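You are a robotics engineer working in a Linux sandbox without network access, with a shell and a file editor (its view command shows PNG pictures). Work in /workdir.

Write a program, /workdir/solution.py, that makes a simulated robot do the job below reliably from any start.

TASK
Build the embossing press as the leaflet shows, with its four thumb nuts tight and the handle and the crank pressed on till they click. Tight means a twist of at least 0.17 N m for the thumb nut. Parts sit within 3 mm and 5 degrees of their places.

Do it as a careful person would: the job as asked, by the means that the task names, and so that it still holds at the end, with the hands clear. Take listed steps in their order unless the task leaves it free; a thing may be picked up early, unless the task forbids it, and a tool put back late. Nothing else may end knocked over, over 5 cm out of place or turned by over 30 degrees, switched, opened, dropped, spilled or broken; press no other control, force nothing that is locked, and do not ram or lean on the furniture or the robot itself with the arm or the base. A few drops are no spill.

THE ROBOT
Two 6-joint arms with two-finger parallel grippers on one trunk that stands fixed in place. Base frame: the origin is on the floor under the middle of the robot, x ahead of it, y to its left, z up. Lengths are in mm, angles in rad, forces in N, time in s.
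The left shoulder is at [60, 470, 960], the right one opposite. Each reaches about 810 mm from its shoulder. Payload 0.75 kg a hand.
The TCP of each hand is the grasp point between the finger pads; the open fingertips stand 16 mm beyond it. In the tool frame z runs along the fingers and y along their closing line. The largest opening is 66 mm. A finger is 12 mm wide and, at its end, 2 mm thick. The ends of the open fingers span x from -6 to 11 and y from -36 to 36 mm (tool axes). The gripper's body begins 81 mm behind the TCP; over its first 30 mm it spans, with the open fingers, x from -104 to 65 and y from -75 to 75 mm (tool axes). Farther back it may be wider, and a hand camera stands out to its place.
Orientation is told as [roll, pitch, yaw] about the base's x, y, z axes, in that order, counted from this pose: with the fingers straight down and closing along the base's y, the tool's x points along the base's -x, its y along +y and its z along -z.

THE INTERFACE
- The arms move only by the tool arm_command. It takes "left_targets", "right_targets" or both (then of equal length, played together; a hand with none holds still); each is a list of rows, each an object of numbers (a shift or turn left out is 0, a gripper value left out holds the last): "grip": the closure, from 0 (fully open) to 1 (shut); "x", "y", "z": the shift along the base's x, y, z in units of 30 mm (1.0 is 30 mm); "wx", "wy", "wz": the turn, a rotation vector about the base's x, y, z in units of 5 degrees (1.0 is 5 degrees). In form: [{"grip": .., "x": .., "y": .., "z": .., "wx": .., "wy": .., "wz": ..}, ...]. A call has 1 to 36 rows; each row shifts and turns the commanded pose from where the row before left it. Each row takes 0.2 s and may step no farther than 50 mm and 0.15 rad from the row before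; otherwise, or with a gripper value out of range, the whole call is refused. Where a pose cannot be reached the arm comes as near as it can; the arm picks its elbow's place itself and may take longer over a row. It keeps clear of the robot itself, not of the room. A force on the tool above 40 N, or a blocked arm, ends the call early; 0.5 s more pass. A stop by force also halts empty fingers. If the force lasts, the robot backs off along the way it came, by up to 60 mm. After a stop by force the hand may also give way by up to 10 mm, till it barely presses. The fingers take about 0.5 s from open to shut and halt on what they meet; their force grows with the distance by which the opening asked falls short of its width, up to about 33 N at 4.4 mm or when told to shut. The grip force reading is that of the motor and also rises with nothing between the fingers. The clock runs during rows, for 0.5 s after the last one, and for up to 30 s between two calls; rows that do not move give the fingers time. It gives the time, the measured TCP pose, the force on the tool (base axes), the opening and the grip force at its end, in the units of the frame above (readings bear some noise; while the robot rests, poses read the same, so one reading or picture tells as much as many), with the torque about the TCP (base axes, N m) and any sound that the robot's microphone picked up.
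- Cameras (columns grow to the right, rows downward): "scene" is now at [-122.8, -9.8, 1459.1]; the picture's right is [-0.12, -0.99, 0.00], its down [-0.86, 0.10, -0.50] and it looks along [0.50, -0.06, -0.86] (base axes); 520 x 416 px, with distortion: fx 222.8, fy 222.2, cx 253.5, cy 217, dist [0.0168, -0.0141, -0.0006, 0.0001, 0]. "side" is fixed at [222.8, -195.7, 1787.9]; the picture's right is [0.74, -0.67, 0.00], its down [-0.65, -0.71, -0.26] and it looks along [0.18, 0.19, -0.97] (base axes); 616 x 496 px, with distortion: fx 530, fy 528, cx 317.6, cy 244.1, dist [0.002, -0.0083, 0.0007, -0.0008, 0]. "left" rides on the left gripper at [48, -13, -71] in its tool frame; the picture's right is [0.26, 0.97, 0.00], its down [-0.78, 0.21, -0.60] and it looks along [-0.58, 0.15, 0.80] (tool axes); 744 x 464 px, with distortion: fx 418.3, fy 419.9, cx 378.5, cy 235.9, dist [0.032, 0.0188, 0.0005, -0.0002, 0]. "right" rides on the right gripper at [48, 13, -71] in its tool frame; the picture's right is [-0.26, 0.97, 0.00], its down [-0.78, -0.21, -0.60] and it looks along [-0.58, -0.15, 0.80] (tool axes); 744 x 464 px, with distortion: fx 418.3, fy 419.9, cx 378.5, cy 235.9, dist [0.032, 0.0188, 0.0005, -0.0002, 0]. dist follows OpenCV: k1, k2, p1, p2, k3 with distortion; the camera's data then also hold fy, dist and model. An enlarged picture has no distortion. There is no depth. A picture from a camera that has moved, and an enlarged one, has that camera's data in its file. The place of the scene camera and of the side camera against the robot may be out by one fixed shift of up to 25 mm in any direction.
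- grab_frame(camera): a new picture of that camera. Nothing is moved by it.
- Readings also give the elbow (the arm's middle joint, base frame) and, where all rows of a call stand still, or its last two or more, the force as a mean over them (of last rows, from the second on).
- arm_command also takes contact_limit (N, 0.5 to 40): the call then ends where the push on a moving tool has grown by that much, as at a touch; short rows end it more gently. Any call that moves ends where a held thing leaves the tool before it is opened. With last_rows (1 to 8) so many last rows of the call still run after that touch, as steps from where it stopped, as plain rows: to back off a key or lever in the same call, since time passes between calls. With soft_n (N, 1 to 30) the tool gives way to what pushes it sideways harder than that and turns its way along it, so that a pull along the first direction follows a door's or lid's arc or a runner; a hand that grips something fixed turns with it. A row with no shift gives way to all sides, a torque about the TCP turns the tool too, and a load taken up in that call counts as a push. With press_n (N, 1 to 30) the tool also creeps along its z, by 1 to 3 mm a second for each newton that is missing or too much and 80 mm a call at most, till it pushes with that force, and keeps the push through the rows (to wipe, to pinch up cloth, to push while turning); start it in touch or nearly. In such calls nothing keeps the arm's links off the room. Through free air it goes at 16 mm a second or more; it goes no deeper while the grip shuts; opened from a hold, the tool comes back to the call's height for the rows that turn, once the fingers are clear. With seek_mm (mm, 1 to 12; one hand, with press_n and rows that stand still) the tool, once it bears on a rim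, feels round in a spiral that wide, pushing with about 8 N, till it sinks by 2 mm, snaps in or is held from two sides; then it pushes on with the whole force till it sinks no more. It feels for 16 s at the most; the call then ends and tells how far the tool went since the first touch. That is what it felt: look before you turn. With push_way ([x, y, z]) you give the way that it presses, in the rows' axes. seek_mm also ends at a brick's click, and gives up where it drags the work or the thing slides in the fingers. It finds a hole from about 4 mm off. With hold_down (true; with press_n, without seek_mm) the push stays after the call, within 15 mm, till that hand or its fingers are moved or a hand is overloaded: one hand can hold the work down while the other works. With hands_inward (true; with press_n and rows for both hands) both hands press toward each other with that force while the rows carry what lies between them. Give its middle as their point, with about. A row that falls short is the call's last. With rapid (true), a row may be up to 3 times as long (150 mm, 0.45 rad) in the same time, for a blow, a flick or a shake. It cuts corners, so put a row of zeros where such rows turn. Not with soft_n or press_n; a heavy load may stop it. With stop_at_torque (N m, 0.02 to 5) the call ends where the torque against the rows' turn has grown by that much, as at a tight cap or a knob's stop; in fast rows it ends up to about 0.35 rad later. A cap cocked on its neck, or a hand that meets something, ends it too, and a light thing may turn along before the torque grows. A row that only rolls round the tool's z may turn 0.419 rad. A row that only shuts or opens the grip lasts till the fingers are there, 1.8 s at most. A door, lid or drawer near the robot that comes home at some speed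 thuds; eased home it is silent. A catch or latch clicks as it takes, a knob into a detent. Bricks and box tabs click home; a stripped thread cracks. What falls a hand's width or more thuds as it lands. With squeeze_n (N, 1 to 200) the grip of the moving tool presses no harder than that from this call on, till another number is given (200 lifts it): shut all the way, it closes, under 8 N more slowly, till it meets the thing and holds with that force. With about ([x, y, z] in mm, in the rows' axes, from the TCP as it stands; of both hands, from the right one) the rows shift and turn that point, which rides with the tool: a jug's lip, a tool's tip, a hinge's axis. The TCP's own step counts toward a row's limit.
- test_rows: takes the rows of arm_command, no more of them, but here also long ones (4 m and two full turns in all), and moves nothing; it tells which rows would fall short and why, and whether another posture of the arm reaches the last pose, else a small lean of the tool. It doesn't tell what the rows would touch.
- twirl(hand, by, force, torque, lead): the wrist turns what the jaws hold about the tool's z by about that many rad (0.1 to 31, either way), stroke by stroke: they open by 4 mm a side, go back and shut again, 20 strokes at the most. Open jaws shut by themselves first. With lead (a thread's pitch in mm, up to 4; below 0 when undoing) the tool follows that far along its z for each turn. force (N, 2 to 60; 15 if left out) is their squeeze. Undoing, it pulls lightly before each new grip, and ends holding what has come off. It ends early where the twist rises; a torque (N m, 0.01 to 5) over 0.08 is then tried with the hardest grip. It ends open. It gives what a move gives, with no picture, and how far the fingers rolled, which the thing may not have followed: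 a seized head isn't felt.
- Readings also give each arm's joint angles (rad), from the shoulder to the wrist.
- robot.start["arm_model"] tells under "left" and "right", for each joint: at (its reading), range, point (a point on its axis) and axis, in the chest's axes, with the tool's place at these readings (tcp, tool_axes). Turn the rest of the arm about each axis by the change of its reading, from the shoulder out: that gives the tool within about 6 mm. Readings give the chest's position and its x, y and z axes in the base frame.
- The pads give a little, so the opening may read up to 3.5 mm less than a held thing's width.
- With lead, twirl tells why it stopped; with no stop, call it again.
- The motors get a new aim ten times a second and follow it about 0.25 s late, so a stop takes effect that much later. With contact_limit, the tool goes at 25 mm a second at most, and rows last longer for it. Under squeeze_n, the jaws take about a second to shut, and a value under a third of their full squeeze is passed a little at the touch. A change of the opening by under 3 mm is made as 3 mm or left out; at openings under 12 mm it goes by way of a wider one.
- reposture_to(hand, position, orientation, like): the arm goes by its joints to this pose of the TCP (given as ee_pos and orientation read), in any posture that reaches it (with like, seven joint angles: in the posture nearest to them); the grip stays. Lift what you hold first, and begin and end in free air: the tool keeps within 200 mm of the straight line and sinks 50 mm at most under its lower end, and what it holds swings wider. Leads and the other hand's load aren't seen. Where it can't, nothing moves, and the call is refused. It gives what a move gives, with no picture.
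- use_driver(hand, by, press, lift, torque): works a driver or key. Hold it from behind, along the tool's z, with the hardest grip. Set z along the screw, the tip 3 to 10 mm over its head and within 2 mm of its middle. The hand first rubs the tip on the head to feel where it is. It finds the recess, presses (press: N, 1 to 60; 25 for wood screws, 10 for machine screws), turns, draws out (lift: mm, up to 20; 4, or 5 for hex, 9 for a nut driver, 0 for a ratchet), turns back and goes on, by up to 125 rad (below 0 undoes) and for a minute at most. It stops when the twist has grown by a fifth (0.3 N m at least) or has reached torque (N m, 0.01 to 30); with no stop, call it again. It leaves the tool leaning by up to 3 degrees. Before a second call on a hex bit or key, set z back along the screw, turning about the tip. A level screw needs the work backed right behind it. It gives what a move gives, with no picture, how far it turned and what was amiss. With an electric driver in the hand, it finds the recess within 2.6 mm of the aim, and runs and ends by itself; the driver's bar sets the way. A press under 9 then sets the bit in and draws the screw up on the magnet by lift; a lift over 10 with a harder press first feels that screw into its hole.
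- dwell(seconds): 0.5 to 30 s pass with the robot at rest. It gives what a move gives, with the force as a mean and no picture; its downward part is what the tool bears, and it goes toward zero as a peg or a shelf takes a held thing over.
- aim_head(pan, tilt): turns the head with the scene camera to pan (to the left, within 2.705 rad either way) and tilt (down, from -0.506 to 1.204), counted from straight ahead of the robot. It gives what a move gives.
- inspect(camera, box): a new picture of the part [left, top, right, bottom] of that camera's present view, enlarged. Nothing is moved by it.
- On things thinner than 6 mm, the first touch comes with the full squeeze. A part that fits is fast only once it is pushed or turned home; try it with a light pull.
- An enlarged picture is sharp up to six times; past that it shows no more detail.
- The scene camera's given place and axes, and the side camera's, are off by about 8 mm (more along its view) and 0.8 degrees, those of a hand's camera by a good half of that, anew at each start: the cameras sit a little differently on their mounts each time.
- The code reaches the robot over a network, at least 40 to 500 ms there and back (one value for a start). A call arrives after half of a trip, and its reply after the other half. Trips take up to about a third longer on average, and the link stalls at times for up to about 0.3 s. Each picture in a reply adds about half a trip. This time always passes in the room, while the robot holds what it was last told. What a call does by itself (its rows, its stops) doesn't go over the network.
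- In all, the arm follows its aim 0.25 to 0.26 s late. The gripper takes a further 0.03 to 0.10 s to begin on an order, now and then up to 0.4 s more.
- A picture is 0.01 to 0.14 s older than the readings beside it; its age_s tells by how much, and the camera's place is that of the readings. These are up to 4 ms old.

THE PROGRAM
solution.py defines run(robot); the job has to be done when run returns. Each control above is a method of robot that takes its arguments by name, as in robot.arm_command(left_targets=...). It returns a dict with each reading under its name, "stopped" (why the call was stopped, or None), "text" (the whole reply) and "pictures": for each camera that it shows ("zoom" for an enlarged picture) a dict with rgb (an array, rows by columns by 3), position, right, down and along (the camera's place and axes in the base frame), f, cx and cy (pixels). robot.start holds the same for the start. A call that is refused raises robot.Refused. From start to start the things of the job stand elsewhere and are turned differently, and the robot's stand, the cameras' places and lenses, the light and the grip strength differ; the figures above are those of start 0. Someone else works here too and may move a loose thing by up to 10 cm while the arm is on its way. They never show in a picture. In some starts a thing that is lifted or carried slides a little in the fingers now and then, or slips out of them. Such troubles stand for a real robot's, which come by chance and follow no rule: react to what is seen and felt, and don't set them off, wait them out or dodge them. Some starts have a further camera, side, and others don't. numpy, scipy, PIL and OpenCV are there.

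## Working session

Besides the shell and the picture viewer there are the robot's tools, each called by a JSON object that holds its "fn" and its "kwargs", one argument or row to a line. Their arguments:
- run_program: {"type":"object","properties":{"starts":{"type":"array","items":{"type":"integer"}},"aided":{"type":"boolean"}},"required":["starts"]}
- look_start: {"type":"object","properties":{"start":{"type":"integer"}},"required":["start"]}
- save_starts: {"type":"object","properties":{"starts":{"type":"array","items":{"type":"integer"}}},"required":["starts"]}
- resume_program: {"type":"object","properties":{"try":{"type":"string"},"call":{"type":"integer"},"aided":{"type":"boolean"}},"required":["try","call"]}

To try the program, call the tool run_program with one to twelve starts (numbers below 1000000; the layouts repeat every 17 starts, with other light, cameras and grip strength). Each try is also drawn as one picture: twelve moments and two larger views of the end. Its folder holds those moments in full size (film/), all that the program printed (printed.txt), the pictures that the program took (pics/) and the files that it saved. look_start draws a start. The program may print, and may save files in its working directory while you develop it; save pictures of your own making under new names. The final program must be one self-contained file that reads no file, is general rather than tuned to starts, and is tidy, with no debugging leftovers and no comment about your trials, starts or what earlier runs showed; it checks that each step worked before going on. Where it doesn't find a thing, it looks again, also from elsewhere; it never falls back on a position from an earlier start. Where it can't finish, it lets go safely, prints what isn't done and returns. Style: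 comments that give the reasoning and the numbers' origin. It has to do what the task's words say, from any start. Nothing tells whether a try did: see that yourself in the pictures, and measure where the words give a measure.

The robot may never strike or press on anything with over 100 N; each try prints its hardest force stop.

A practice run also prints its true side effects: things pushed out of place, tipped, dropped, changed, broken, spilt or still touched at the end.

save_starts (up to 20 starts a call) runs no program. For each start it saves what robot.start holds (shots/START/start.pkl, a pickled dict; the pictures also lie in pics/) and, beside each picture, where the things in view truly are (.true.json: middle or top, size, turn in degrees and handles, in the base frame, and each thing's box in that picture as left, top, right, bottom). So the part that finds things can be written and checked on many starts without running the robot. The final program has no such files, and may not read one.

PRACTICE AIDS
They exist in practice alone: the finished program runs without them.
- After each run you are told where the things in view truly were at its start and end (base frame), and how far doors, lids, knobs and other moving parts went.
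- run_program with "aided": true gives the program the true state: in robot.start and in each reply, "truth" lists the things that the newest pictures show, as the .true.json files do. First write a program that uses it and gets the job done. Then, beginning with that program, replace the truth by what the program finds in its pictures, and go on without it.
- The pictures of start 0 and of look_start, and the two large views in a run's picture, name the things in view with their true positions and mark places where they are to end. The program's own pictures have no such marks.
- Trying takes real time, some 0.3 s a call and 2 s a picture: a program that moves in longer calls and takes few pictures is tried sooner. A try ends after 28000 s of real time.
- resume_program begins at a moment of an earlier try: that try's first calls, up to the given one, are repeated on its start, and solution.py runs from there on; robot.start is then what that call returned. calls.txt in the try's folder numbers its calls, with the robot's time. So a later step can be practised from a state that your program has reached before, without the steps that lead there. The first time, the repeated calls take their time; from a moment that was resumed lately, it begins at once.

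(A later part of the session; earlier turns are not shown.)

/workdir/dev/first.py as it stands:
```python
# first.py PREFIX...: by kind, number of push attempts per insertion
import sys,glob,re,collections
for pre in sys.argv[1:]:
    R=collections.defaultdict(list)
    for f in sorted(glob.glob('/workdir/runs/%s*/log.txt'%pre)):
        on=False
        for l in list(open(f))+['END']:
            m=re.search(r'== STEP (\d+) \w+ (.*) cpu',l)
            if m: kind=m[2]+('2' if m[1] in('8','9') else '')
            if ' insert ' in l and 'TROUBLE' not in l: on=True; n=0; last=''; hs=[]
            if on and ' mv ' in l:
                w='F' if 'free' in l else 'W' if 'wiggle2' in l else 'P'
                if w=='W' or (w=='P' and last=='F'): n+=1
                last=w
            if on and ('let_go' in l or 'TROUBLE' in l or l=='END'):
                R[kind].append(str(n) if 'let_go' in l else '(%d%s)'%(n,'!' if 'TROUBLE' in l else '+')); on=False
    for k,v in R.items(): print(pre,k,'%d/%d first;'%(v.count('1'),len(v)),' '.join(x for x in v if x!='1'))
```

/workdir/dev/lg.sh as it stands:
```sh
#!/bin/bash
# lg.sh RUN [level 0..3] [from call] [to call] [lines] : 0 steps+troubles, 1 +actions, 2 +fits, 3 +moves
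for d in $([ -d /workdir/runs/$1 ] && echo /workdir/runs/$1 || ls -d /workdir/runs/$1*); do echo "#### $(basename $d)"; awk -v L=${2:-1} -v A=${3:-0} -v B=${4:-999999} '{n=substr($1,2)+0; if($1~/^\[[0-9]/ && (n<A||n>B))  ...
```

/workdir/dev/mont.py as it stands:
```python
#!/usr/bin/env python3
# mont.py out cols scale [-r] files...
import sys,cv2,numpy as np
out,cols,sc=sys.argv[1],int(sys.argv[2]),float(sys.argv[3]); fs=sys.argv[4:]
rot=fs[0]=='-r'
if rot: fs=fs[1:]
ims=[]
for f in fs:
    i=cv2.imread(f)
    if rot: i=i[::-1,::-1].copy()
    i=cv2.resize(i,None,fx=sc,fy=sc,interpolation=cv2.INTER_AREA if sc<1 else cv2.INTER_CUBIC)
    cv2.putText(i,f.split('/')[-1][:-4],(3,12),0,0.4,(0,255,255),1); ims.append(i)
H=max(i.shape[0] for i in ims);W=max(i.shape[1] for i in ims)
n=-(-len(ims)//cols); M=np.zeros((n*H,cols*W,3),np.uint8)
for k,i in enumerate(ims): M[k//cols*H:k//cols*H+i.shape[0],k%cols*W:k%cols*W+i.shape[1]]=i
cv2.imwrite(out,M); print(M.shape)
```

{"fn": "run_program", "kwargs": {
  "starts": [34,36,47,45,38,48,24,25,26,27,29,35]
}}

```text
start 34: the program ran to its end; ended at 3723 s after 2245 calls; force stops 0; side effects: none; picture: runs/048_start34/film.png
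truly, at the start (base frame, mm): press base middle [516.0, -57.0, 795.0], turned -13.0 degrees; side frame middle [603.0, 342.0, 782.0], turned -90.0 degrees; side frame middle [603.0, 284.0, 782.0], turned -90.0 degrees; bronze bearing block middle [533.0, 343.0, 760.0], turned -126.0 degrees; bronze bearing block middle [517.0, 281.0, 760.0], turned -90.0 degrees; bronze bearing block middle [517.0, 219.0, 760.0], turned -90.0 degrees; bronze bearing block middle [432.0, 60.0, 754.0], turned 80.0 degrees; pressure pad middle [451.0, 343.0, 751.0], turned -90.0 degrees; pressure pad middle [451.0, 281.0, 751.0], turned -90.0 degrees; plain steel roller middle [626.0, -335.0, 762.0], turned 0.0 degrees; ribbed brass roller middle [570.0, -326.0, 762.0], turned 0.0 degrees; feed plate middle [397.0, -268.0, 766.0], turned -90.0 degrees; feed plate middle [343.0, -406.0, 764.0], turned -4.0 degrees; gear guard middle [603.0, 220.0, 784.0], turned -90.0 degrees; top bridge middle [491.0, -330.0, 759.0], turned -90.0 degrees; thumb nut middle [389.0, 343.0, 753.0], turned -90.0 degrees
truly, at the end (base frame, mm): press base middle [419.0, -7.0, 795.0], turned -128.0 degrees; side frame middle [454.0, 38.0, 792.0], turned -128.0 degrees; side frame middle [372.0, -66.0, 792.0], turned -128.0 degrees; bronze bearing block middle [372.0, -65.0, 804.0], turned -128.0 degrees; bronze bearing block middle [454.0, 39.0, 804.0], turned -128.0 degrees; bronze bearing block middle [372.0, -67.0, 776.0], turned -128.0 degrees; bronze bearing block middle [454.0, 39.0, 776.0], turned -128.0 degrees; pressure pad middle [372.0, -65.0, 823.0], turned -128.0 degrees; pressure pad middle [454.0, 39.0, 823.0], turned -128.0 degrees; plain steel roller middle [411.0, -17.0, 784.0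], turned 142.0 degrees; ribbed brass roller middle [415.0, -9.0, 812.0], turned -38.0 degrees; feed plate middle [383.0, 9.0, 776.0], turned 52.0 degrees; feed plate middle [444.0, -38.0, 776.0], turned -128.0 degrees; gear guard middle [467.0, 55.0, 794.0], turned -128.0 degrees; top bridge middle [414.0, -14.0, 833.0], turned -128.0 degrees; thumb nut middle [393.0, -82.0, 844.0], turned -63.0 degrees
built

start 36: the program ran to its end; ended at 1428 s after 850 calls; force stops 0; side effects: none; picture: runs/048_start36/film.png
truly, at the start (base frame, mm): press base middle [444.0, -70.0, 795.0], turned -177.0 degrees; side frame middle [553.0, 292.0, 782.0], turned -90.0 degrees; side frame middle [553.0, 234.0, 782.0], turned -90.0 degrees; bronze bearing block middle [467.0, 293.0, 760.0], turned -90.0 degrees; bronze bearing block middle [467.0, 231.0, 760.0], turned -90.0 degrees; bronze bearing block middle [450.0, 170.0, 760.0], turned -168.0 degrees; bronze bearing block middle [467.0, 107.0, 760.0], turned -90.0 degrees; pressure pad middle [401.0, 293.0, 751.0], turned -90.0 degrees; pressure pad middle [385.0, 204.0, 751.0], turned 163.0 degrees; plain steel roller middle [580.0, -401.0, 762.0], turned -1.0 degrees; ribbed brass roller middle [524.0, -391.0, 762.0], turned -1.0 degrees; feed plate middle [315.0, -305.0, 764.0], turned -132.0 degrees; feed plate middle [314.0, -454.0, 764.0], turned 33.0 degrees; gear guard middle [553.0, 170.0, 784.0], turned -90.0 degrees; top bridge middle [444.0, -394.0, 759.0], turned -91.0 degrees; thumb nut middle [339.0, 293.0, 753.0], turned -90.0 degrees
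truly, at the end (base frame, mm): press base middle [365.0, -52.0, 795.0], turned -131.0 degrees; side frame middle [402.0, -9.0, 792.0], turned -131.0 degrees; side frame middle [315.0, -109.0, 792.0], turned -131.0 degrees; bronze bearing block middle [314.0, -109.0, 804.0], turned 49.0 degrees; bronze bearing block middle [316.0, -109.0, 776.0], turned -131.0 degrees; bronze bearing block middle [403.0, -9.0, 776.0], turned -131.0 degrees; bronze bearing block middle [403.0, -9.0, 804.0], turned -131.0 degrees; pressure pad middle [410.0, 291.0, 751.0], turned -90.0 degrees; pressure pad middle [402.0, -9.0, 823.0], turned -131.0 degrees; plain steel roller middle [356.0, -62.0, 784.0], turned 139.0 degrees; ribbed brass roller middle [360.0, -57.0, 812.0], turned -41.0 degrees; feed plate middle [316.0, -306.0, 764.0], turned -133.0 degrees; feed plate middle [315.0, -455.0, 764.0], turned 32.0 degrees; gear guard middle [563.0, 167.0, 784.0], turned -90.0 degrees; top bridge middle [446.0, -394.0, 759.0], turned -91.0 degrees; thumb nut middle [348.0, 290.0, 753.0], turned -90.0 degrees
FAILED the pads the fingers missed the pad

start 47: the program ran to its end; ended at 1004 s after 670 calls; force stops 6, the hardest at 50 N; side effects: none; picture: runs/048_start47/film.png
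truly, at the start (base frame, mm): press base middle [391.0, -59.0, 795.0], turned -106.0 degrees; side frame middle [553.0, 292.0, 782.0], turned -90.0 degrees; side frame middle [553.0, 234.0, 782.0], turned -90.0 degrees; bronze bearing block middle [467.0, 293.0, 760.0], turned -90.0 degrees; bronze bearing block middle [465.0, 217.0, 760.0], turned -178.0 degrees; bronze bearing block middle [467.0, 169.0, 760.0], turned -90.0 degrees; bronze bearing block middle [467.0, 107.0, 760.0], turned -90.0 degrees; pressure pad middle [336.0, 268.0, 751.0], turned -126.0 degrees; pressure pad middle [391.0, 250.0, 751.0], turned 33.0 degrees; plain steel roller middle [575.0, -393.0, 762.0], turned -3.0 degrees; ribbed brass roller middle [520.0, -381.0, 762.0], turned -3.0 degrees; feed plate middle [300.0, -310.0, 764.0], turned -65.0 degrees; feed plate middle [336.0, -454.0, 766.0], turned 72.0 degrees; gear guard middle [553.0, 169.0, 784.0], turned -90.0 degrees; top bridge middle [441.0, -380.0, 759.0], turned -93.0 degrees; thumb nut middle [330.0, 211.0, 753.0], turned 148.0 degrees
truly, at the end (base frame, mm): press base middle [362.0, -53.0, 795.0], turned -125.0 degrees; side frame middle [319.0, -115.0, 792.0], turned -125.0 degrees; side frame middle [395.0, -5.0, 792.0], turned -125.0 degrees; bronze bearing block middle [319.0, -116.0, 804.0], turned -125.0 degrees; bronze bearing block middle [395.0, -5.0, 776.0], turned -125.0 degrees; bronze bearing block middle [319.0, -115.0, 776.0], turned -125.0 degrees; bronze bearing block middle [395.0, -4.0, 804.0], turned -125.0 degrees; pressure pad middle [351.0, 257.0, 751.0], turned -127.0 degrees; pressure pad middle [405.0, 238.0, 751.0], turned 32.0 degrees; plain steel roller middle [355.0, -63.0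, 784.0], turned -35.0 degrees; ribbed brass roller middle [360.0, -55.0, 812.0], turned -34.0 degrees; feed plate middle [297.0, -311.0, 764.0], turned -67.0 degrees; feed plate middle [333.0, -455.0, 766.0], turned 72.0 degrees; gear guard middle [565.0, 153.0, 784.0], turned -91.0 degrees; top bridge middle [437.0, -380.0, 759.0], turned -93.0 degrees; thumb nut middle [343.0, 200.0, 753.0], turned 146.0 degrees
FAILED the pads stopped in row 1 (left hand): the force on the tool passed its limit at 47 N (the readings are from after the stop); the commanded pose is now the measured one

start 45: the program ran to its end; ended at 2682 s after 1869 calls; force stops 0; side effects: none; picture: runs/048_start45/film.png
truly, at the start (base frame, mm): press base middle [502.0, -17.0, 795.0], turned 122.0 degrees; side frame middle [653.0, 342.0, 782.0], turned -90.0 degrees; side frame middle [653.0, 284.0, 782.0], turned -90.0 degrees; bronze bearing block middle [567.0, 343.0, 760.0], turned -90.0 degrees; bronze bearing block middle [543.0, 283.0, 760.0], turned 2.0 degrees; bronze bearing block middle [567.0, 219.0, 760.0], turned -90.0 degrees; bronze bearing block middle [578.0, 166.0, 760.0], turned -57.0 degrees; pressure pad middle [501.0, 343.0, 751.0], turned -90.0 degrees; pressure pad middle [501.0, 281.0, 751.0], turned -90.0 degrees; plain steel roller middle [676.0, -335.0, 762.0], turned 0.0 degrees; ribbed brass roller middle [620.0, -326.0, 762.0], turned 0.0 degrees; feed plate middle [406.0, -273.0, 764.0], turned 28.0 degrees; feed plate middle [440.0, -475.0, 760.0], turned -4.0 degrees; gear guard middle [653.0, 220.0, 784.0], turned -90.0 degrees; top bridge middle [541.0, -330.0, 759.0], turned -90.0 degrees; thumb nut middle [439.0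, 343.0, 753.0], turned -90.0 degrees
truly, at the end (base frame, mm): press base middle [541.0, -98.0, 795.0], turned 163.0 degrees; side frame middle [596.0, -115.0, 792.0], turned 163.0 degrees; side frame middle [469.0, -76.0, 792.0], turned 163.0 degrees; bronze bearing block middle [469.0, -77.0, 804.0], turned -17.0 degrees; bronze bearing block middle [597.0, -116.0, 776.0], turned 163.0 degrees; bronze bearing block middle [469.0, -77.0, 776.0], turned 163.0 degrees; bronze bearing block middle [597.0, -116.0, 804.0], turned -17.0 degrees; pressure pad middle [597.0, -115.0, 823.0], turned -17.0 degrees; pressure pad middle [469.0, -77.0, 823.0], turned 163.0 degrees; plain steel roller middle [528.0, -94.0, 784.0], turned 73.0 degrees; ribbed brass roller middle [538.0, -98.0, 812.0], turned -107.0 degrees; feed plate middle [446.0, 65.0, 760.0], turned 160.0 degrees; feed plate middle [440.0, -475.0, 760.0], turned -4.0 degrees; gear guard middle [616.0, -120.0, 794.0], turned 164.0 degrees; top bridge middle [536.0, -330.0, 759.0], turned -90.0 degrees; thumb nut middle [436.0, 345.0, 753.0], turned -89.0 degrees
FAILED the guard and the feed plates the feed plate doesn't go in

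start 38: the program ran to its end; ended at 3614 s after 1954 calls; force stops 0; side effects: none; picture: runs/048_start38/film.png
truly, at the start (base frame, mm): press base middle [475.0, -64.0, 795.0], turned -89.0 degrees; side frame middle [553.0, 292.0, 782.0], turned -90.0 degrees; side frame middle [553.0, 234.0, 782.0], turned -90.0 degrees; bronze bearing block middle [467.0, 293.0, 760.0], turned -90.0 degrees; bronze bearing block middle [449.0, 221.0, 760.0], turned -162.0 degrees; bronze bearing block middle [467.0, 169.0, 760.0], turned -90.0 degrees; bronze bearing block middle [372.0, 22.0, 754.0], turned 32.0 degrees; pressure pad middle [413.0, 291.0, 751.0], turned -36.0 degrees; pressure pad middle [391.0, 203.0, 751.0], turned -87.0 degrees; plain steel roller middle [576.0, -385.0, 762.0], turned 0.0 degrees; ribbed brass roller middle [520.0, -376.0, 762.0], turned 0.0 degrees; feed plate middle [302.0, -327.0, 764.0], turned -61.0 degrees; feed plate middle [328.0, -466.0, 766.0], turned -66.0 degrees; gear guard middle [553.0, 170.0, 784.0], turned -90.0 degrees; top bridge middle [441.0, -380.0, 759.0], turned -90.0 degrees; thumb nut middle [351.0, 294.0, 753.0], turned 28.0 degrees
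truly, at the end (base frame, mm): press base middle [376.0, -66.0, 795.0], turned -127.0 degrees; side frame middle [411.0, -20.0, 792.0], turned -127.0 degrees; side frame middle [331.0, -125.0, 792.0], turned -127.0 degrees; bronze bearing block middle [330.0, -125.0, 804.0], turned 53.0 degrees; bronze bearing block middle [330.0, -125.0, 776.0], turned -127.0 degrees; bronze bearing block middle [411.0, -20.0, 804.0], turned -127.0 degrees; bronze bearing block middle [411.0, -20.0, 776.0], turned 53.0 degrees; pressure pad middle [411.0, -20.0, 823.0], turned -128.0 degrees; pressure pad middle [330.0, -125.0, 823.0], turned -127.0 degrees; plain steel roller middle [368.0, -75.0, 784.0], turned 143.0 degrees; ribbed brass roller middle [373.0, -70.0, 812.0], turned 142.0 degrees; feed plate middle [339.0, -49.0, 776.0], turned 52.0 degrees; feed plate middle [401.0, -97.0, 776.0], turned -127.0 degrees; gear guard middle [423.0, -3.0, 794.0], turned -127.0 degrees; top bridge middle [372.0, -73.0, 833.0], turned 53.0 degrees; thumb nut middle [431.0, -36.0, 844.0], turned 21.0 degrees
built

start 48: the program ran to its end; ended at 1749 s after 1229 calls; force stops 0; side effects: none; picture: runs/048_start48/film.png
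truly, at the start (base frame, mm): press base middle [475.0, -28.0, 795.0], turned -89.0 degrees; side frame middle [553.0, 342.0, 782.0], turned -90.0 degrees; side frame middle [553.0, 284.0, 782.0], turned -90.0 degrees; bronze bearing block middle [471.0, 313.0, 760.0], turned 58.0 degrees; bronze bearing block middle [414.0, 239.0, 760.0], turned -89.0 degrees; bronze bearing block middle [467.0, 219.0, 760.0], turned -90.0 degrees; bronze bearing block middle [375.0, 28.0, 754.0], turned -142.0 degrees; pressure pad middle [401.0, 343.0, 751.0], turned -90.0 degrees; pressure pad middle [401.0, 281.0, 751.0], turned -90.0 degrees; plain steel roller middle [564.0, -333.0, 762.0], turned 1.0 degrees; ribbed brass roller middle [508.0, -324.0, 762.0], turned 1.0 degrees; feed plate middle [331.0, -247.0, 766.0], turned -118.0 degrees; feed plate middle [330.0, -455.0, 764.0], turned 119.0 degrees; gear guard middle [553.0, 220.0, 784.0], turned -90.0 degrees; top bridge middle [429.0, -329.0, 759.0], turned -89.0 degrees; thumb nut middle [339.0, 343.0, 753.0], turned -90.0 degrees
truly, at the end (base frame, mm): press base middle [379.0, -16.0, 795.0], turned -122.0 degrees; side frame middle [338.0, -80.0, 792.0], turned -122.0 degrees; side frame middle [410.0, 33.0, 792.0], turned 58.0 degrees; bronze bearing block middle [410.0, 33.0, 776.0], turned -122.0 degrees; bronze bearing block middle [410.0, 33.0, 804.0], turned 58.0 degrees; bronze bearing block middle [338.0, -80.0, 776.0], turned -123.0 degrees; bronze bearing block middle [338.0, -80.0, 804.0], turned -123.0 degrees; pressure pad middle [400.0, 351.0, 751.0], turned -90.0 degrees; pressure pad middle [400.0, 279.0, 751.0], turned 90.0 degrees; plain steel roller middle [372.0, -27.0, 784.0],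 turned -32.0 degrees; ribbed brass roller middle [377.0, -19.0, 812.0], turned -32.0 degrees; feed plate middle [329.0, -247.0, 766.0], turned -118.0 degrees; feed plate middle [328.0, -455.0, 764.0], turned 121.0 degrees; gear guard middle [551.0, 226.0, 784.0], turned -90.0 degrees; top bridge middle [426.0, -330.0, 759.0], turned -89.0 degrees; thumb nut middle [338.0, 351.0, 753.0], turned -90.0 degrees
FAILED the pads the pad doesn't go in

start 24: the program ran to its end; ended at 2692 s after 1738 calls; force stops 0; side effects: none; picture: runs/048_start24/film.png
truly, at the start (base frame, mm): press base middle [458.0, -17.0, 795.0], turned 39.0 degrees; side frame middle [607.0, 334.0, 782.0], turned -90.0 degrees; side frame middle [607.0, 276.0, 782.0], turned -90.0 degrees; bronze bearing block middle [521.0, 335.0, 760.0], turned -90.0 degrees; bronze bearing block middle [510.0, 261.0, 760.0], turned -135.0 degrees; bronze bearing block middle [521.0, 211.0, 760.0], turned -90.0 degrees; bronze bearing block middle [521.0, 149.0, 760.0], turned -90.0 degrees; pressure pad middle [455.0, 335.0, 751.0], turned -90.0 degrees; pressure pad middle [455.0, 273.0, 751.0], turned -90.0 degrees; plain steel roller middle [630.0, -314.0, 762.0], turned 1.0 degrees; ribbed brass roller middle [574.0, -306.0, 762.0], turned 1.0 degrees; feed plate middle [400.0, -252.0, 766.0], turned -89.0 degrees; feed plate middle [379.0, -391.0, 764.0], turned 159.0 degrees; gear guard middle [607.0, 212.0, 784.0], turned -90.0 degrees; top bridge middle [495.0, -312.0, 759.0], turned -89.0 degrees; thumb nut middle [398.0, 314.0, 753.0], turned 96.0 degrees
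truly, at the end (base frame, mm): press base middle [415.0, 1.0, 795.0], turned -126.0 degrees; side frame middle [448.0, 48.0, 792.0], turned -126.0 degrees; side frame middle [370.0, -60.0, 792.0], turned -126.0 degrees; bronze bearing block middle [448.0, 48.0, 776.0], turned -126.0 degrees; bronze bearing block middle [448.0, 49.0, 804.0], turned -126.0 degrees; bronze bearing block middle [370.0, -60.0, 776.0], turned -126.0 degrees; bronze bearing block middle [369.0, -60.0, 804.0], turned -126.0 degrees; pressure pad middle [370.0, -60.0, 823.0], turned 54.0 degrees; pressure pad middle [448.0, 49.0, 823.0], turned 54.0 degrees; plain steel roller middle [407.0, -9.0, 784.0], turned 144.0 degrees; ribbed brass roller middle [411.0, -1.0, 812.0], turned 144.0 degrees; feed plate middle [378.0, 17.0, 776.0], turned 54.0 degrees; feed plate middle [441.0, -29.0, 776.0], turned 54.0 degrees; gear guard middle [461.0, 65.0, 794.0], turned -126.0 degrees; top bridge middle [410.0, -6.0, 833.0], turned -126.0 degrees; thumb nut middle [392.0, -75.0, 844.0], turned 102.0 degrees
built

start 25: the program ran to its end; ended at 2364 s after 1615 calls; force stops 0; side effects: none; picture: runs/048_start25/film.png
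truly, at the start (base frame, mm): press base middle [480.0, -20.0, 795.0], turned -90.0 degrees; side frame middle [553.0, 342.0, 782.0], turned -90.0 degrees; side frame middle [553.0, 284.0, 782.0], turned -90.0 degrees; bronze bearing block middle [451.0, 353.0, 760.0], turned -33.0 degrees; bronze bearing block middle [457.0, 298.0, 760.0], turned 160.0 degrees; bronze bearing block middle [467.0, 219.0, 760.0], turned -90.0 degrees; bronze bearing block middle [375.0, 19.0, 754.0], turned 99.0 degrees; pressure pad middle [401.0, 343.0, 751.0], turned -90.0 degrees; pressure pad middle [401.0, 281.0, 751.0], turned -90.0 degrees; plain steel roller middle [577.0, -345.0, 762.0], turned -1.0 degrees; ribbed brass roller middle [521.0, -334.0, 762.0], turned -1.0 degrees; feed plate middle [349.0, -273.0, 766.0], turned -91.0 degrees; feed plate middle [282.0, -414.0, 760.0], turned 77.0 degrees; gear guard middle [553.0, 220.0, 784.0], turned -90.0 degrees; top bridge middle [442.0, -337.0, 759.0], turned -91.0 degrees; thumb nut middle [339.0, 343.0, 753.0], turned -90.0 degrees
truly, at the end (base frame, mm): press base middle [375.0, -5.0, 795.0], turned -138.0 degrees; side frame middle [418.0, 33.0, 792.0], turned -138.0 degrees; side frame middle [319.0, -56.0, 792.0], turned -138.0 degrees; bronze bearing block middle [418.0, 34.0, 804.0], turned 42.0 degrees; bronze bearing block middle [318.0, -56.0, 804.0], turned 42.0 degrees; bronze bearing block middle [318.0, -56.0, 776.0], turned -138.0 degrees; bronze bearing block middle [418.0, 34.0, 776.0], turned -138.0 degrees; pressure pad middle [418.0, 33.0, 823.0], turned -138.0 degrees; pressure pad middle [319.0, -56.0, 823.0], turned 43.0 degrees; plain steel roller middle [365.0, -14.0, 784.0], turned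 -48.0 degrees; ribbed brass roller middle [371.0, -8.0, 812.0], turned -48.0 degrees; feed plate middle [342.0, 17.0, 776.0], turned 42.0 degrees; feed plate middle [395.0, -40.0, 776.0], turned 42.0 degrees; gear guard middle [432.0, 48.0, 794.0], turned -138.0 degrees; top bridge middle [368.0, -12.0, 833.0], turned 43.0 degrees; thumb nut middle [337.0, -75.0, 844.0], turned -97.0 degrees
built

start 26: the program ran to its end; ended at 2769 s after 1557 calls; force stops 0; side effects: none; picture: runs/048_start26/film.png
truly, at the start (base frame, mm): press base middle [476.0, -101.0, 795.0], turned -95.0 degrees; side frame middle [553.0, 292.0, 782.0], turned -90.0 degrees; side frame middle [553.0, 234.0, 782.0], turned -90.0 degrees; bronze bearing block middle [455.0, 288.0, 760.0], turned -7.0 degrees; bronze bearing block middle [467.0, 231.0, 760.0], turned -90.0 degrees; bronze bearing block middle [467.0, 169.0, 760.0], turned -90.0 degrees; bronze bearing block middle [415.0, 38.0, 754.0], turned -93.0 degrees; pressure pad middle [401.0, 293.0, 751.0], turned -90.0 degrees; pressure pad middle [401.0, 231.0, 751.0], turned -90.0 degrees; plain steel roller middle [576.0, -385.0, 762.0], turned 0.0 degrees; ribbed brass roller middle [520.0, -376.0, 762.0], turned 0.0 degrees; feed plate middle [317.0, -328.0, 764.0], turned 1.0 degrees; feed plate middle [347.0, -442.0, 766.0], turned -90.0 degrees; gear guard middle [553.0, 170.0, 784.0], turned -90.0 degrees; top bridge middle [441.0, -380.0, 759.0], turned -90.0 degrees; thumb nut middle [339.0, 293.0, 753.0], turned -90.0 degrees
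truly, at the end (base frame, mm): press base middle [385.0, -74.0, 795.0], turned -136.0 degrees; side frame middle [426.0, -34.0, 792.0], turned -136.0 degrees; side frame middle [330.0, -126.0, 792.0], turned -136.0 degrees; bronze bearing block middle [330.0, -126.0, 804.0], turned 44.0 degrees; bronze bearing block middle [426.0, -33.0, 804.0], turned -136.0 degrees; bronze bearing block middle [427.0, -33.0, 776.0], turned -136.0 degrees; bronze bearing block middle [331.0, -126.0, 776.0], turned -136.0 degrees; pressure pad middle [330.0, -126.0, 823.0], turned 44.0 degrees; pressure pad middle [426.0, -33.0, 823.0], turned -136.0 degrees; plain steel roller middle [376.0, -83.0, 784.0], turned -46.0 degrees; ribbed brass roller middle [382.0, -76.0, 812.0], turned -46.0 degrees; feed plate middle [406.0, -108.0, 776.0], turned 44.0 degrees; feed plate middle [352.0, -52.0, 776.0], turned 44.0 degrees; gear guard middle [442.0, -20.0, 794.0], turned -137.0 degrees; top bridge middle [378.0, -80.0, 833.0], turned 44.0 degrees; thumb nut middle [408.0, -16.0, 844.0], turned 113.0 degrees
FAILED the handle the fingers missed the handle

start 27: the program ran to its end; ended at 3080 s after 1929 calls; force stops 0; side effects: none; picture: runs/048_start27/film.png
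truly, at the start (base frame, mm): press base middle [440.0, -60.0, 795.0], turned 71.0 degrees; side frame middle [553.0, 342.0, 782.0], turned -90.0 degrees; side frame middle [553.0, 284.0, 782.0], turned -90.0 degrees; bronze bearing block middle [467.0, 343.0, 760.0], turned -90.0 degrees; bronze bearing block middle [467.0, 281.0, 760.0], turned -90.0 degrees; bronze bearing block middle [467.0, 219.0, 760.0], turned -90.0 degrees; bronze bearing block middle [467.0, 157.0, 760.0], turned -90.0 degrees; pressure pad middle [401.0, 343.0, 751.0], turned -90.0 degrees; pressure pad middle [401.0, 281.0, 751.0], turned -90.0 degrees; plain steel roller middle [573.0, -329.0, 762.0], turned 4.0 degrees; ribbed brass roller middle [517.0, -323.0, 762.0], turned 4.0 degrees; feed plate middle [307.0, -344.0, 764.0], turned 46.0 degrees; feed plate middle [410.0, -486.0, 764.0], turned -108.0 degrees; gear guard middle [553.0, 220.0, 784.0], turned -90.0 degrees; top bridge middle [438.0, -333.0, 759.0], turned -86.0 degrees; thumb nut middle [333.0, 361.0, 753.0], turned -38.0 degrees
truly, at the end (base frame, mm): press base middle [358.0, -5.0, 795.0], turned -119.0 degrees; side frame middle [321.0, -71.0, 792.0], turned -119.0 degrees; side frame middle [386.0, 45.0, 792.0], turned 61.0 degrees; bronze bearing block middle [386.0, 45.0, 776.0], turned 61.0 degrees; bronze bearing block middle [321.0, -71.0, 776.0], turned -119.0 degrees; bronze bearing block middle [321.0, -71.0, 804.0], turned 61.0 degrees; bronze bearing block middle [386.0, 46.0, 804.0], turned 61.0 degrees; pressure pad middle [321.0, -71.0, 823.0], turned -119.0 degrees; pressure pad middle [386.0, 45.0, 823.0], turned 61.0 degrees; plain steel roller middle [352.0, -16.0, 784.0], turned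 -29.0 degrees; ribbed brass roller middle [356.0, -8.0, 812.0], turned -29.0 degrees; feed plate middle [319.0, 6.0, 776.0], turned 61.0 degrees; feed plate middle [388.0, -31.0, 776.0], turned 61.0 degrees; gear guard middle [396.0, 64.0, 794.0], turned -119.0 degrees; top bridge middle [354.0, -14.0, 833.0], turned 61.0 degrees; thumb nut middle [363.0, 57.0, 844.0], turned -169.0 degrees
built

start 29: the program ran to its end; ended at 2553 s after 1843 calls; force stops 7, the hardest at 51 N; side effects: none; picture: runs/048_start29/film.png
truly, at the start (base frame, mm): press base middle [448.0, -46.0, 795.0], turned -87.0 degrees; side frame middle [553.0, 342.0, 782.0], turned -90.0 degrees; side frame middle [553.0, 284.0, 782.0], turned -90.0 degrees; bronze bearing block middle [467.0, 343.0, 760.0], turned -90.0 degrees; bronze bearing block middle [453.0, 285.0, 760.0], turned 117.0 degrees; bronze bearing block middle [467.0, 219.0, 760.0], turned -90.0 degrees; bronze bearing block middle [467.0, 157.0, 760.0], turned -90.0 degrees; pressure pad middle [417.0, 355.0, 751.0], turned -32.0 degrees; pressure pad middle [401.0, 281.0, 751.0], turned -90.0 degrees; plain steel roller middle [572.0, -311.0, 762.0], turned 6.0 degrees; ribbed brass roller middle [515.0, -307.0, 762.0], turned 6.0 degrees; feed plate middle [319.0, -303.0, 764.0], turned -173.0 degrees; feed plate middle [343.0, -439.0, 764.0], turned -54.0 degrees; gear guard middle [553.0, 220.0, 784.0], turned -90.0 degrees; top bridge middle [437.0, -318.0, 759.0], turned -84.0 degrees; thumb nut middle [339.0, 343.0, 753.0], turned -90.0 degrees
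truly, at the end (base frame, mm): press base middle [388.0, -17.0, 795.0], turned -131.0 degrees; side frame middle [425.0, 27.0, 792.0], turned -131.0 degrees; side frame middle [338.0, -73.0, 792.0], turned -131.0 degrees; bronze bearing block middle [426.0, 27.0, 804.0], turned -131.0 degrees; bronze bearing block middle [338.0, -74.0, 776.0], turned -131.0 degrees; bronze bearing block middle [425.0, 27.0, 776.0], turned -131.0 degrees; bronze bearing block middle [337.0, -73.0, 804.0], turned -131.0 degrees; pressure pad middle [338.0, -73.0, 823.0], turned -131.0 degrees; pressure pad middle [426.0, 27.0, 823.0], turned 49.0 degrees; plain steel roller middle [379.0, -26.0, 784.0], turned -41.0 degrees; ribbed brass roller middle [385.0, -18.0, 812.0], turned -41.0 degrees; feed plate middle [352.0, 2.0, 776.0], turned -131.0 degrees; feed plate middle [412.0, -49.0, 776.0], turned 49.0 degrees; gear guard middle [439.0, 43.0, 794.0], turned -131.0 degrees; top bridge middle [381.0, -24.0, 833.0], turned 49.0 degrees; thumb nut middle [445.0, 9.0, 844.0], turned -120.0 degrees
FAILED the thumb nuts stopped in row 1 (left hand): the force on the tool passed its limit at 41 N (the readings are from after the stop); the commanded pose is now the measured one

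start 35: the program ran to its end; ended at 4288 s after 3526 calls; force stops 3, the hardest at 60 N; side effects: none; picture: runs/048_start35/film.png
truly, at the start (base frame, mm): press base middle [580.0, -70.0, 795.0], turned -90.0 degrees; side frame middle [659.0, 300.0, 782.0], turned -90.0 degrees; side frame middle [659.0, 242.0, 782.0], turned -90.0 degrees; bronze bearing block middle [594.0, 293.0, 760.0], turned -177.0 degrees; bronze bearing block middle [573.0, 239.0, 760.0], turned -90.0 degrees; bronze bearing block middle [572.0, 177.0, 760.0], turned -90.0 degrees; bronze bearing block middle [479.0, 35.0, 754.0], turned -134.0 degrees; pressure pad middle [526.0, 293.0, 751.0], turned -158.0 degrees; pressure pad middle [507.0, 240.0, 751.0], turned -90.0 degrees; plain steel roller middle [668.0, -394.0, 762.0], turned -5.0 degrees; ribbed brass roller middle [613.0, -379.0, 762.0], turned -5.0 degrees; feed plate middle [445.0, -307.0, 766.0], turned -95.0 degrees; feed plate middle [435.0, -430.0, 766.0], turned -95.0 degrees; gear guard middle [658.0, 177.0, 784.0], turned -90.0 degrees; top bridge middle [534.0, -377.0, 759.0], turned -95.0 degrees; thumb nut middle [445.0, 302.0, 753.0], turned -90.0 degrees
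truly, at the end (base frame, mm): press base middle [476.0, -64.0, 795.0], turned -141.0 degrees; side frame middle [520.0, -27.0, 792.0], turned -140.0 degrees; side frame middle [417.0, -112.0, 792.0], turned -141.0 degrees; bronze bearing block middle [417.0, -112.0, 776.0], turned -141.0 degrees; bronze bearing block middle [520.0, -27.0, 804.0], turned -140.0 degrees; bronze bearing block middle [417.0, -112.0, 804.0], turned -141.0 degrees; bronze bearing block middle [521.0, -27.0, 776.0], turned -140.0 degrees; pressure pad middle [521.0, -27.0, 823.0], turned -140.0 degrees; pressure pad middle [417.0, -112.0, 823.0], turned -141.0 degrees; plain steel roller middle [466.0, -72.0, 784.0], turned 130.0 degrees; ribbed brass roller middle [471.0, -66.0, 812.0], turned -50.0 degrees; feed plate middle [445.0, -40.0, 776.0], turned 39.0 degrees; feed plate middle [494.0, -100.0, 776.0], turned 40.0 degrees; gear guard middle [537.0, -15.0, 794.0], turned -140.0 degrees; top bridge middle [470.0, -70.0, 833.0], turned -140.0 degrees; thumb nut middle [504.0, -8.0, 844.0], turned -146.0 degrees
built
```

```bash
cd /workdir; dev/lg.sh 048 0 0 9999 60 | grep -v "STEP\|OFF\|OOR\|heard: snap" | sed 's/the force on the tool passed its limit/FORCE/; s/>play>send>call//; s/mount>//; s/stopped in row//; s/ [0-9]*s\]/]/' | cut -c1-110; python dev/first.py 048
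```

```text
#### 048_start24
[1095] !!  7 (left hand): the held thing left the tool @ fetch>take>lift>slide
[1567] !! the right arm doesn't reach @ snap_on>insert>travel
[1732] == DONE cpu 177
#### 048_start25
[229] !! the fingers missed the block @ fetch>take>close_on
[361] !! the block isn't where it should be @ fetch>take>close_on>lose
[651] !!  8 (right hand): the held thing left the tool @ insert>travel>follow>keep_to
[1608] == DONE cpu 190
#### 048_start26
[596] !! the left arm doesn't reach @ insert>travel
[1038] !! the nut isn't where it should be @ fetch>take>close_on>lose
[1197] !! the nut isn't where it should be @ fetch>take>close_on>lose
[1333] !! the crank isn't where it should be @ snap_on>fetch>take>close_on>lose
[1443] !! the handle isn't where it should be @ snap_on>fetch>take>close_on>lose
[1461] !! the fingers missed the handle @ snap_on>fetch>take>close_on
[1485] !! the fingers missed the handle @ snap_on>fetch>take>close_on
[1509] !! the fingers missed the handle @ snap_on>fetch>take>close_on
[1530] !! the fingers missed the handle @ snap_on>fetch>take>close_on
[1549] !! the fingers missed the handle @ snap_on>fetch>take>close_on
[1549] == FAILED the fingers missed the handle
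#### 048_start27
[114] !!  5 (left hand): the held thing left the tool @ set_base>drag
[912] !! the feed plate doesn't go in @ insert
[1076] !! the feed plate doesn't go in @ insert
[1926] == DONE cpu 280
#### 048_start29
[649] !! the pad doesn't go in @ insert
[1272] !! the fingers missed the nut @ screw_down
[1574] !!  1 (left hand): FORCE at 51 N @ fetch>take>close_on>grip>call
[1739] !!  1 (left hand): FORCE at 40 N @ fetch>take>close_on>settle>slide
[1759] !!  1 (left hand): FORCE at 50 N @ fetch>take>close_on>settle>slide
[1779] !!  1 (left hand): FORCE at 43 N @ fetch>take>close_on>settle>slide
[1799] !!  1 (left hand): FORCE at 40 N @ fetch>take>close_on>settle>slide
[1815] !!  1 (left hand): FORCE at 48 N @ fetch>take>close_on>settle>slide
[1834] !!  1 (left hand): FORCE at 41 N @ fetch>take>close_on>settle>slide
[1834] == FAILED  1 (left hand): FORCE at 41 N
#### 048_start34
[107] !!  7 (right hand): the held thing left the tool @ set_base>drag
[129] !!  5 (right hand): the held thing left the tool @ set_base>drag
[262] !! the block isn't where it should be @ fetch>take>close_on>lose
[774] !! the pad doesn't go in @ insert
[1088] !! the feed plate doesn't go in @ insert
[2025] !! the right arm doesn't reach @ snap_on>insert>centre>slide
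[2121] !! the handle isn't where it should be @ snap_on>fetch>take>close_on>lose
[2140] !! the fingers missed the handle @ snap_on>fetch>take>close_on
[2157] !! the fingers missed the handle @ snap_on>fetch>take>close_on
[2239] == DONE cpu 233
#### 048_start35
[894] !! the feed plate doesn't go in @ insert
[1143] !! the feed plate doesn't go in @ insert
[1390] !! the feed plate doesn't go in @ insert
[1641] !! the feed plate doesn't go in @ insert
[1704] !! the right arm doesn't reach @ insert>travel
[1876] !! the nut isn't where it should be @ sits>lose
[2622] !!  1 (right hand): FORCE at 43 N @ screw_down>grip>call
[3152] !!  1 (right hand): FORCE at 44 N @ fetch>take>close_on>grip>call
[3162] !! the right arm has left its way @ find_lost>refind>park>travel>follow>keep_to
[3168] !! the nut lies otherwise than it seemed @ fetch>take>close_on
[3188] !!  1 (right hand): FORCE at 60 N @ fetch>take>close_on>grip>call
[3198] !! the right arm has left its way @ find_lost>refind>park>travel>follow>keep_to
[3519] == DONE cpu 264
#### 048_start36
[307] !! the steel roller is nowhere to be seen @ find_lost>refind
[335] !!  5 (right hand): the held thing left the tool @ fetch>take>lift>slide
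[359] !! the fingers missed the steel roller @ fetch>take>close_on
[376] !! the fingers missed the steel roller @ fetch>take>close_on
[598] !! the pad isn't where it should be @ fetch>take>close_on>lose
[610] !! the pad isn't where it should be @ fetch>take>close_on>lose
[625] !! the fingers missed the pad @ fetch>take>close_on
[659] !! the pad doesn't show in the fingers @ insert>stand_by>look
[738] !! the pad isn't where it should be @ fetch>take>close_on>lose
[754] !! the fingers missed the pad @ fetch>take>close_on
[777] !! the fingers missed the pad @ fetch>take>close_on
[798] !! the fingers missed the pad @ fetch>take>close_on
[817] !! the fingers missed the pad @ fetch>take>close_on
[842] !! the fingers missed the pad @ fetch>take>close_on
[842] == FAILED the fingers missed the pad
#### 048_start38
[913] !! the fingers missed the nut @ screw_down
[1115] !! the fingers missed the nut @ screw_down
[1278] !!  1 (left hand): the held thing left the tool @ screw_down>grip>call
[1346] !! the base isn't where it should be @ screw_down>lose
[1947] == DONE cpu 240
#### 048_start45
[327] !! the left arm doesn't reach @ insert>travel
[595] !! the fingers missed the block @ fetch>take>close_on
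[608] !! the block isn't where it should be @ fetch>take>close_on>lose
[775] !! the right arm doesn't reach @ insert>centre>slide
[802] !! the right arm doesn't reach @ insert>centre>slide
[832] !! the right arm doesn't reach @ insert>centre>slide
[858] !! there is no way to take the brass roller @ fetch
[875] !! the right arm doesn't reach @ insert>centre>slide
[1354] !! the feed plate doesn't go in @ insert
[1381] !! the feed plate has slid in the fingers @ insert
[1410] !! the feed plate has slid in the fingers @ insert
[1617] !! the feed plate doesn't go in @ insert
[1648] !! the feed plate has slid in the fingers @ insert
[1853] !! the feed plate doesn't go in @ insert
[1853] == FAILED the feed plate doesn't go in
#### 048_start47
[397] !! the fingers missed the block @ fetch>take>close_on
[409] !! the block isn't where it should be @ fetch>take>close_on>lose
[573] !!  1 (left hand): FORCE at 47 N @ fetch>take>close_on>settle>slide
[594] !!  1 (left hand): FORCE at 44 N @ fetch>take>close_on>settle>slide
[612] !!  1 (left hand): FORCE at 40 N @ fetch>take>close_on>settle>slide
[628] !!  1 (left hand): FORCE at 43 N @ fetch>take>close_on>settle>slide
[644] !!  1 (left hand): FORCE at 50 N @ fetch>take>close_on>settle>slide
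[661] !!  1 (left hand): FORCE at 47 N @ fetch>take>close_on>settle>slide
[661] == FAILED  1 (left hand): FORCE at 47 N
#### 048_start48
[38] !! the block isn't where it should be @ clear_bench>fetch>take>close_on>lose
[574] !! the pad doesn't go in @ insert
[714] !! the pad doesn't go in @ insert
[828] !! the pad doesn't go in @ insert
[948] !! the pad doesn't go in @ insert
[1072] !! the pad doesn't go in @ insert
[1212] !! the pad doesn't go in @ insert
[1212] == FAILED the pad doesn't go in
048 frame 14/25 first; 2 3 2 2 2 3 2 2 (0!) 2 3
048 block 20/24 first; 2 2 2 9
048 steel roller 9/12 first; 2 2 3
048 block2 13/24 first; 2 3 2 2 2 3 2 3 3 2 3
048 brass roller 10/16 first; 3 2 (2!) (1!) (1!) (0!)
048 pad 1/28 first; 2 2 3 3 4 2 4 (12!) 2 6 6 (12!) 4 3 2 (0!) 4 2 2 2 4 (12!) (12!) (12!) (12!) (12!) (12!)
048 guard 7/10 first; (0!) 2 2
048 feed plate 8/31 first; 2 (0!) 2 3 (12!) (12!) 4 (12!) 2 (12!) (12!) (12!) (12!) 2 (0!) 2 4 (12!) (0!) (0!) (12!) (0!) (12!)
048 bridge 5/8 first; 2 6 2
048 nut 25/32 first; 2 2 2 5 2 3 7
048 crank 2/9 first; (0!) 2 2 2 (0!) 2 2
048 handle 6/6 first; 
```

```bash
cd /workdir; dev/lg.sh 048_start47 3 556 595 60 | sed 's/ [0-9]*s\]/]/; s/ tw.*//' | cut -c1-130
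```

```text
#### 048_start47
[561] mv r 3 free [1.6 1.1 0.2 0.2 -0.3 -0.2] F[1 2 -2] w31.0
[564] fit l base q 0.65 n 212 d [0 -0 -0.2 -0 0 -0.1]
[564] fit r base q 0.83 n 167 d [0.6 0.5 0.4 0.1 -0.1 0]
[564] fit r base q 0.83 n 167 d [0.6 0.5 0.4 0.1 -0.1 -0]
[564] fit l base q 0.65 n 212 d [-0 -0 -0.2 -0 0 -0.1]
[564] fit l base q 0.65 n 209 d [0.1 -0.8 -0.8 0.1 0 0]
[564] fit r base q 0.83 n 168 d [0.4 1.6 0.5 0.2 -0.1 0]
[564] fit r base q 0.84 n 167 d [0.9 0.7 0.3 0.1 -0.1 0]
[564] fit l base q 0.66 n 211 d [-0.4 -0.4 -0.2 -0 0 -0.2]
[564] fit l frame q 0.82 n 182 d [-0.1 0 -0.1 0 0 -0]
[564] fit l frame q 0.87 n 191 d [-0.1 -0.1 -0.1 -0 0 0]
[564] fit r frame q 0.90 n 181 d [0.1 -0.1 -0.3 -0 -0 -0]
[564] fit l block q 0.59 n 92 d [-0.1 -0.1 -0 0 0 0]
[564] fit r block q 0.93 n 109 d [0.1 -0.1 0 0 -0 -0]
[564] fit r block q 0.93 n 110 d [0 -0.2 0 0 -0 -0]
[564] fit l block q 0.60 n 91 d [-0 -0 -0 0 0 0]
[564] fit l block q 0.84 n 79 d [-0 0.1 -0 -0 0 -0.1]
[564] fit l brass roller q 0.66 n 209 d [-0 1.5 -0.3 -0.3 0.2 0]
[564] fit r brass roller q 0.76 n 164 d [0.4 -0.5 -0.3 -0.1 0.1 -0]
[564] fit r brass roller q 0.75 n 167 d [0.1 0.4 -0.2 -0.2 0.2 0.2]
[564] fit l brass roller q 0.64 n 211 d [0.3 0.7 -0.4 -0.2 0.1 -0.1]
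[564] fit l brass roller q 0.71 n 210 d [0.5 0.6 -0.4 4.3 7.3 -1.1]
[564] fit r brass roller q 0.72 n 172 d [-0.1 0.3 -0 -0.7 -1.5 0.9]
[564] fit r brass roller q 0.88 n 159 d [0.7 0.7 -0.3 4 6.3 0.4]
[564] fit l brass roller q 0.67 n 236 d [0.1 0.3 -0.8 -0.5 -1.3 -0.1]
[564] study True rel [-1.3 0.1 -1.1] h -1.1 tilt 0.0 yaw 0.4 F[1 2 -2] w65.8
[564] == STEP 11 mount pad cpu 120
[564] take pad24 left lean 0 sw 0 at [336.7 261.9 751] room 4.6
[565] mv l 12 free [-0.5 0.4 0.8 -0.2 0 -0.1] F[-3 2 0] w65.5
[566] fit l pad q 0.96 n 134 d [2.8 -1.4 -1.9 -0.1 -0.1 -1.2]
[567] mv l 4 free [1.4 0.1 0.6 -0 -0.3 -0.4] F[-2 2 1] w37.4
[568] mv l 9 free [-1.1 0.3 3.6 0 0.2 -0.2] F[-6 5 20] w37.4
[569] mv l 1 free [2.4 -1.8 5.6 -0.5 -0.4 -0.3] F[-10 7 26] w37.4
[570] mv l 1 free [3.1 -2.4 5.4 -0.4 -0.7 -0.3] F[-7 5 37] w37.4
[571] mv l 1 free [3 -2.5 5.4 -0.6 -0.6 -0.3] F[-6 6 36] w37.4
[572] mv l 1 free [3.1 -2.5 5.4 -0.6 -0.6 -0.3] F[-6 5 38] w37.4
[573] !! stopped in row 1 (left hand): the force on the tool passed its limit at 47 N @ mount>fetch>take>close_on>settle>slide>pla
[574] mv l 1 [-0.2 0 0.4 0 0 0] F[-1 0 -2] w37.4
[574] let_go left F[-1 0 -2] w37.4
[575] mv l 1 [-0.4 0.3 0.2 0.1 0.1 0.1] F[-0 -0 -3] w37.4
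[577] mv l 5 [3 -2.6 4.2 -0.6 -0.7 -0.1] F[0 1 -3] w44.4
[578] mv l 3 free [3.9 -3.6 5.4 -0.8 -1 -0.1] F[-1 1 -3] w44.4
[580] mv r 1 [0.1 0.5 1 0.3 -0 0] F[2 3 -2] w65.8
[580] refind base0 [361.2 -59.2 795.1]
[581] mv l 11 free [0.8 -1.7 3.2 0.5 -0.4 0.2] F[0 -1 -3] w65.5
[583] mv r 14 free [1.9 2.3 11.8 0 -1.6 0.1] F[4 1 2] w65.8
[585] fit s base q 0.74 n 336 d [0.7 1.9 -0.1 0 -0 0.4]
[585] found [361.5 -57.6 795.1] up [0 -0 1]
[585] take pad23 left lean 0 sw 0 at [391.7 243.6 751] room 4.7
[586] mv l 12 free [-0.7 2 0.2 -0.3 0.1 -0.2] F[1 -0 2] w65.5
[587] fit l pad q 0.95 n 133 d [4.3 -7.4 -0.1 -0.4 -0.3 -1.2]
[588] mv l 4 free [1.2 -1.3 0.3 0.1 -0.3 -0] F[-3 2 0] w37.4
[589] mv l 8 free [0.4 -1.4 4.4 0.2 -0.2 0.1] F[-2 2 20] w37.7
[590] mv l 1 free [1.1 -1.9 6.6 -0.3 -0.3 -0.1] F[-5 4 24] w38.0
[591] mv l 1 free [1.3 -1.9 6.6 -0.4 -0.3 -0.3] F[-7 5 28] w38.0
[592] mv l 1 free [1.4 -2 6.5 -0.4 -0.3 -0.4] F[-7 5 30] w38.0
[593] mv l 1 free [2 -2.4 6.1 -0.4 -0.4 -0.4] F[-8 5 38] w38.3
[594] !! stopped in row 1 (left hand): the force on the tool passed its limit at 44 N @ mount>fetch>take>close_on>settle>slide>pla
[595] mv l 1 [-0.2 0.2 0.3 -0.3 0.1 -0.1] F[-0 0 -1] w37.4
[595] let_go left F[-0 0 -1] w37.4
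```

```bash
cd /workdir; dev/lg.sh 048_start47 1 0 560 200 | grep "take\|shut\|!!" | sed 's/ [0-9]*s\]/]/' | cut -c1-120; dev/lg.sh 048_start47 2 0 20 10 | grep fingers; ls runs/048_start47/o | grep "^05[68]\|^039"; python dev/mont.py v/a.png 2 0.9 runs/048_start47/o/0566l_pad* runs/048_start47/o/0587l_pad*
```

```text
[346] take steel roller12 right lean 0 sw 0 at [572 -400.6 762] room 9.1
[353] shut want 27.0 F[-2 0 1] w25.8 miss [0.3 0.5 0.5 0.1 -0.2 -0]
[387] take block15 left lean 8 sw 0 at [467.8 285.9 760] room 9.4
[397] !! the fingers missed the block @ mount>fetch>take>close_on
[407] take block15 left lean 7 sw 0 at [471.8 275.5 755.8] room 5.2
[409] !! the block isn't where it should be @ mount>fetch>take>close_on>lose
[415] take block16 left lean 8 sw 0 at [467.5 99 760] room 9.4
[427] shut want 23.2 F[1 -2 6] w22.6 miss [-0.1 -2.4 2.7 -0.4 -0.3 -0.2]
[477] take block15 left lean 23 sw 0 at [498.8 178.8 760] room 8.8
[492] shut want 23.2 F[2 -2 13] w22.6 miss [0.6 -2.9 3.2 -0.1 -0.4 -0.4]
[525] take brass roller11 right lean 0 sw 0 at [519.5 -389 762] room 7.9
[531] shut want 26.4 F[-6 -1 2] w24.1 miss [1.2 0.2 0.9 0.2 -0.3 0.1]
[4 5s] fit l fingers q 0.67 n 208 d [-3.6 -0 10.6 -0.4 -0.4 0.3]
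[6 7s] fit l fingers q 0.62 n 304 d [0.4 -0.1 -0.7 -0 0 0.1]
[12 17s] fit r fingers q 0.72 n 222 d [-2.4 -0.9 1.8 -0.2 0.2 -0.3]
[14 18s] fit r fingers q 0.45 n 339 d [0.5 0.2 -0.1 0.2 0.1 -0.5]
0564l_base0.jpg
0564l_block15.jpg
0564l_block16.jpg
0564l_brass_roller11.jpg
0564r_block16.jpg
0564r_brass_roller11.jpg
0566l_pad24.jpg
0585s_base0.jpg
0587l_pad23.jpg
(416, 1340, 3)
```

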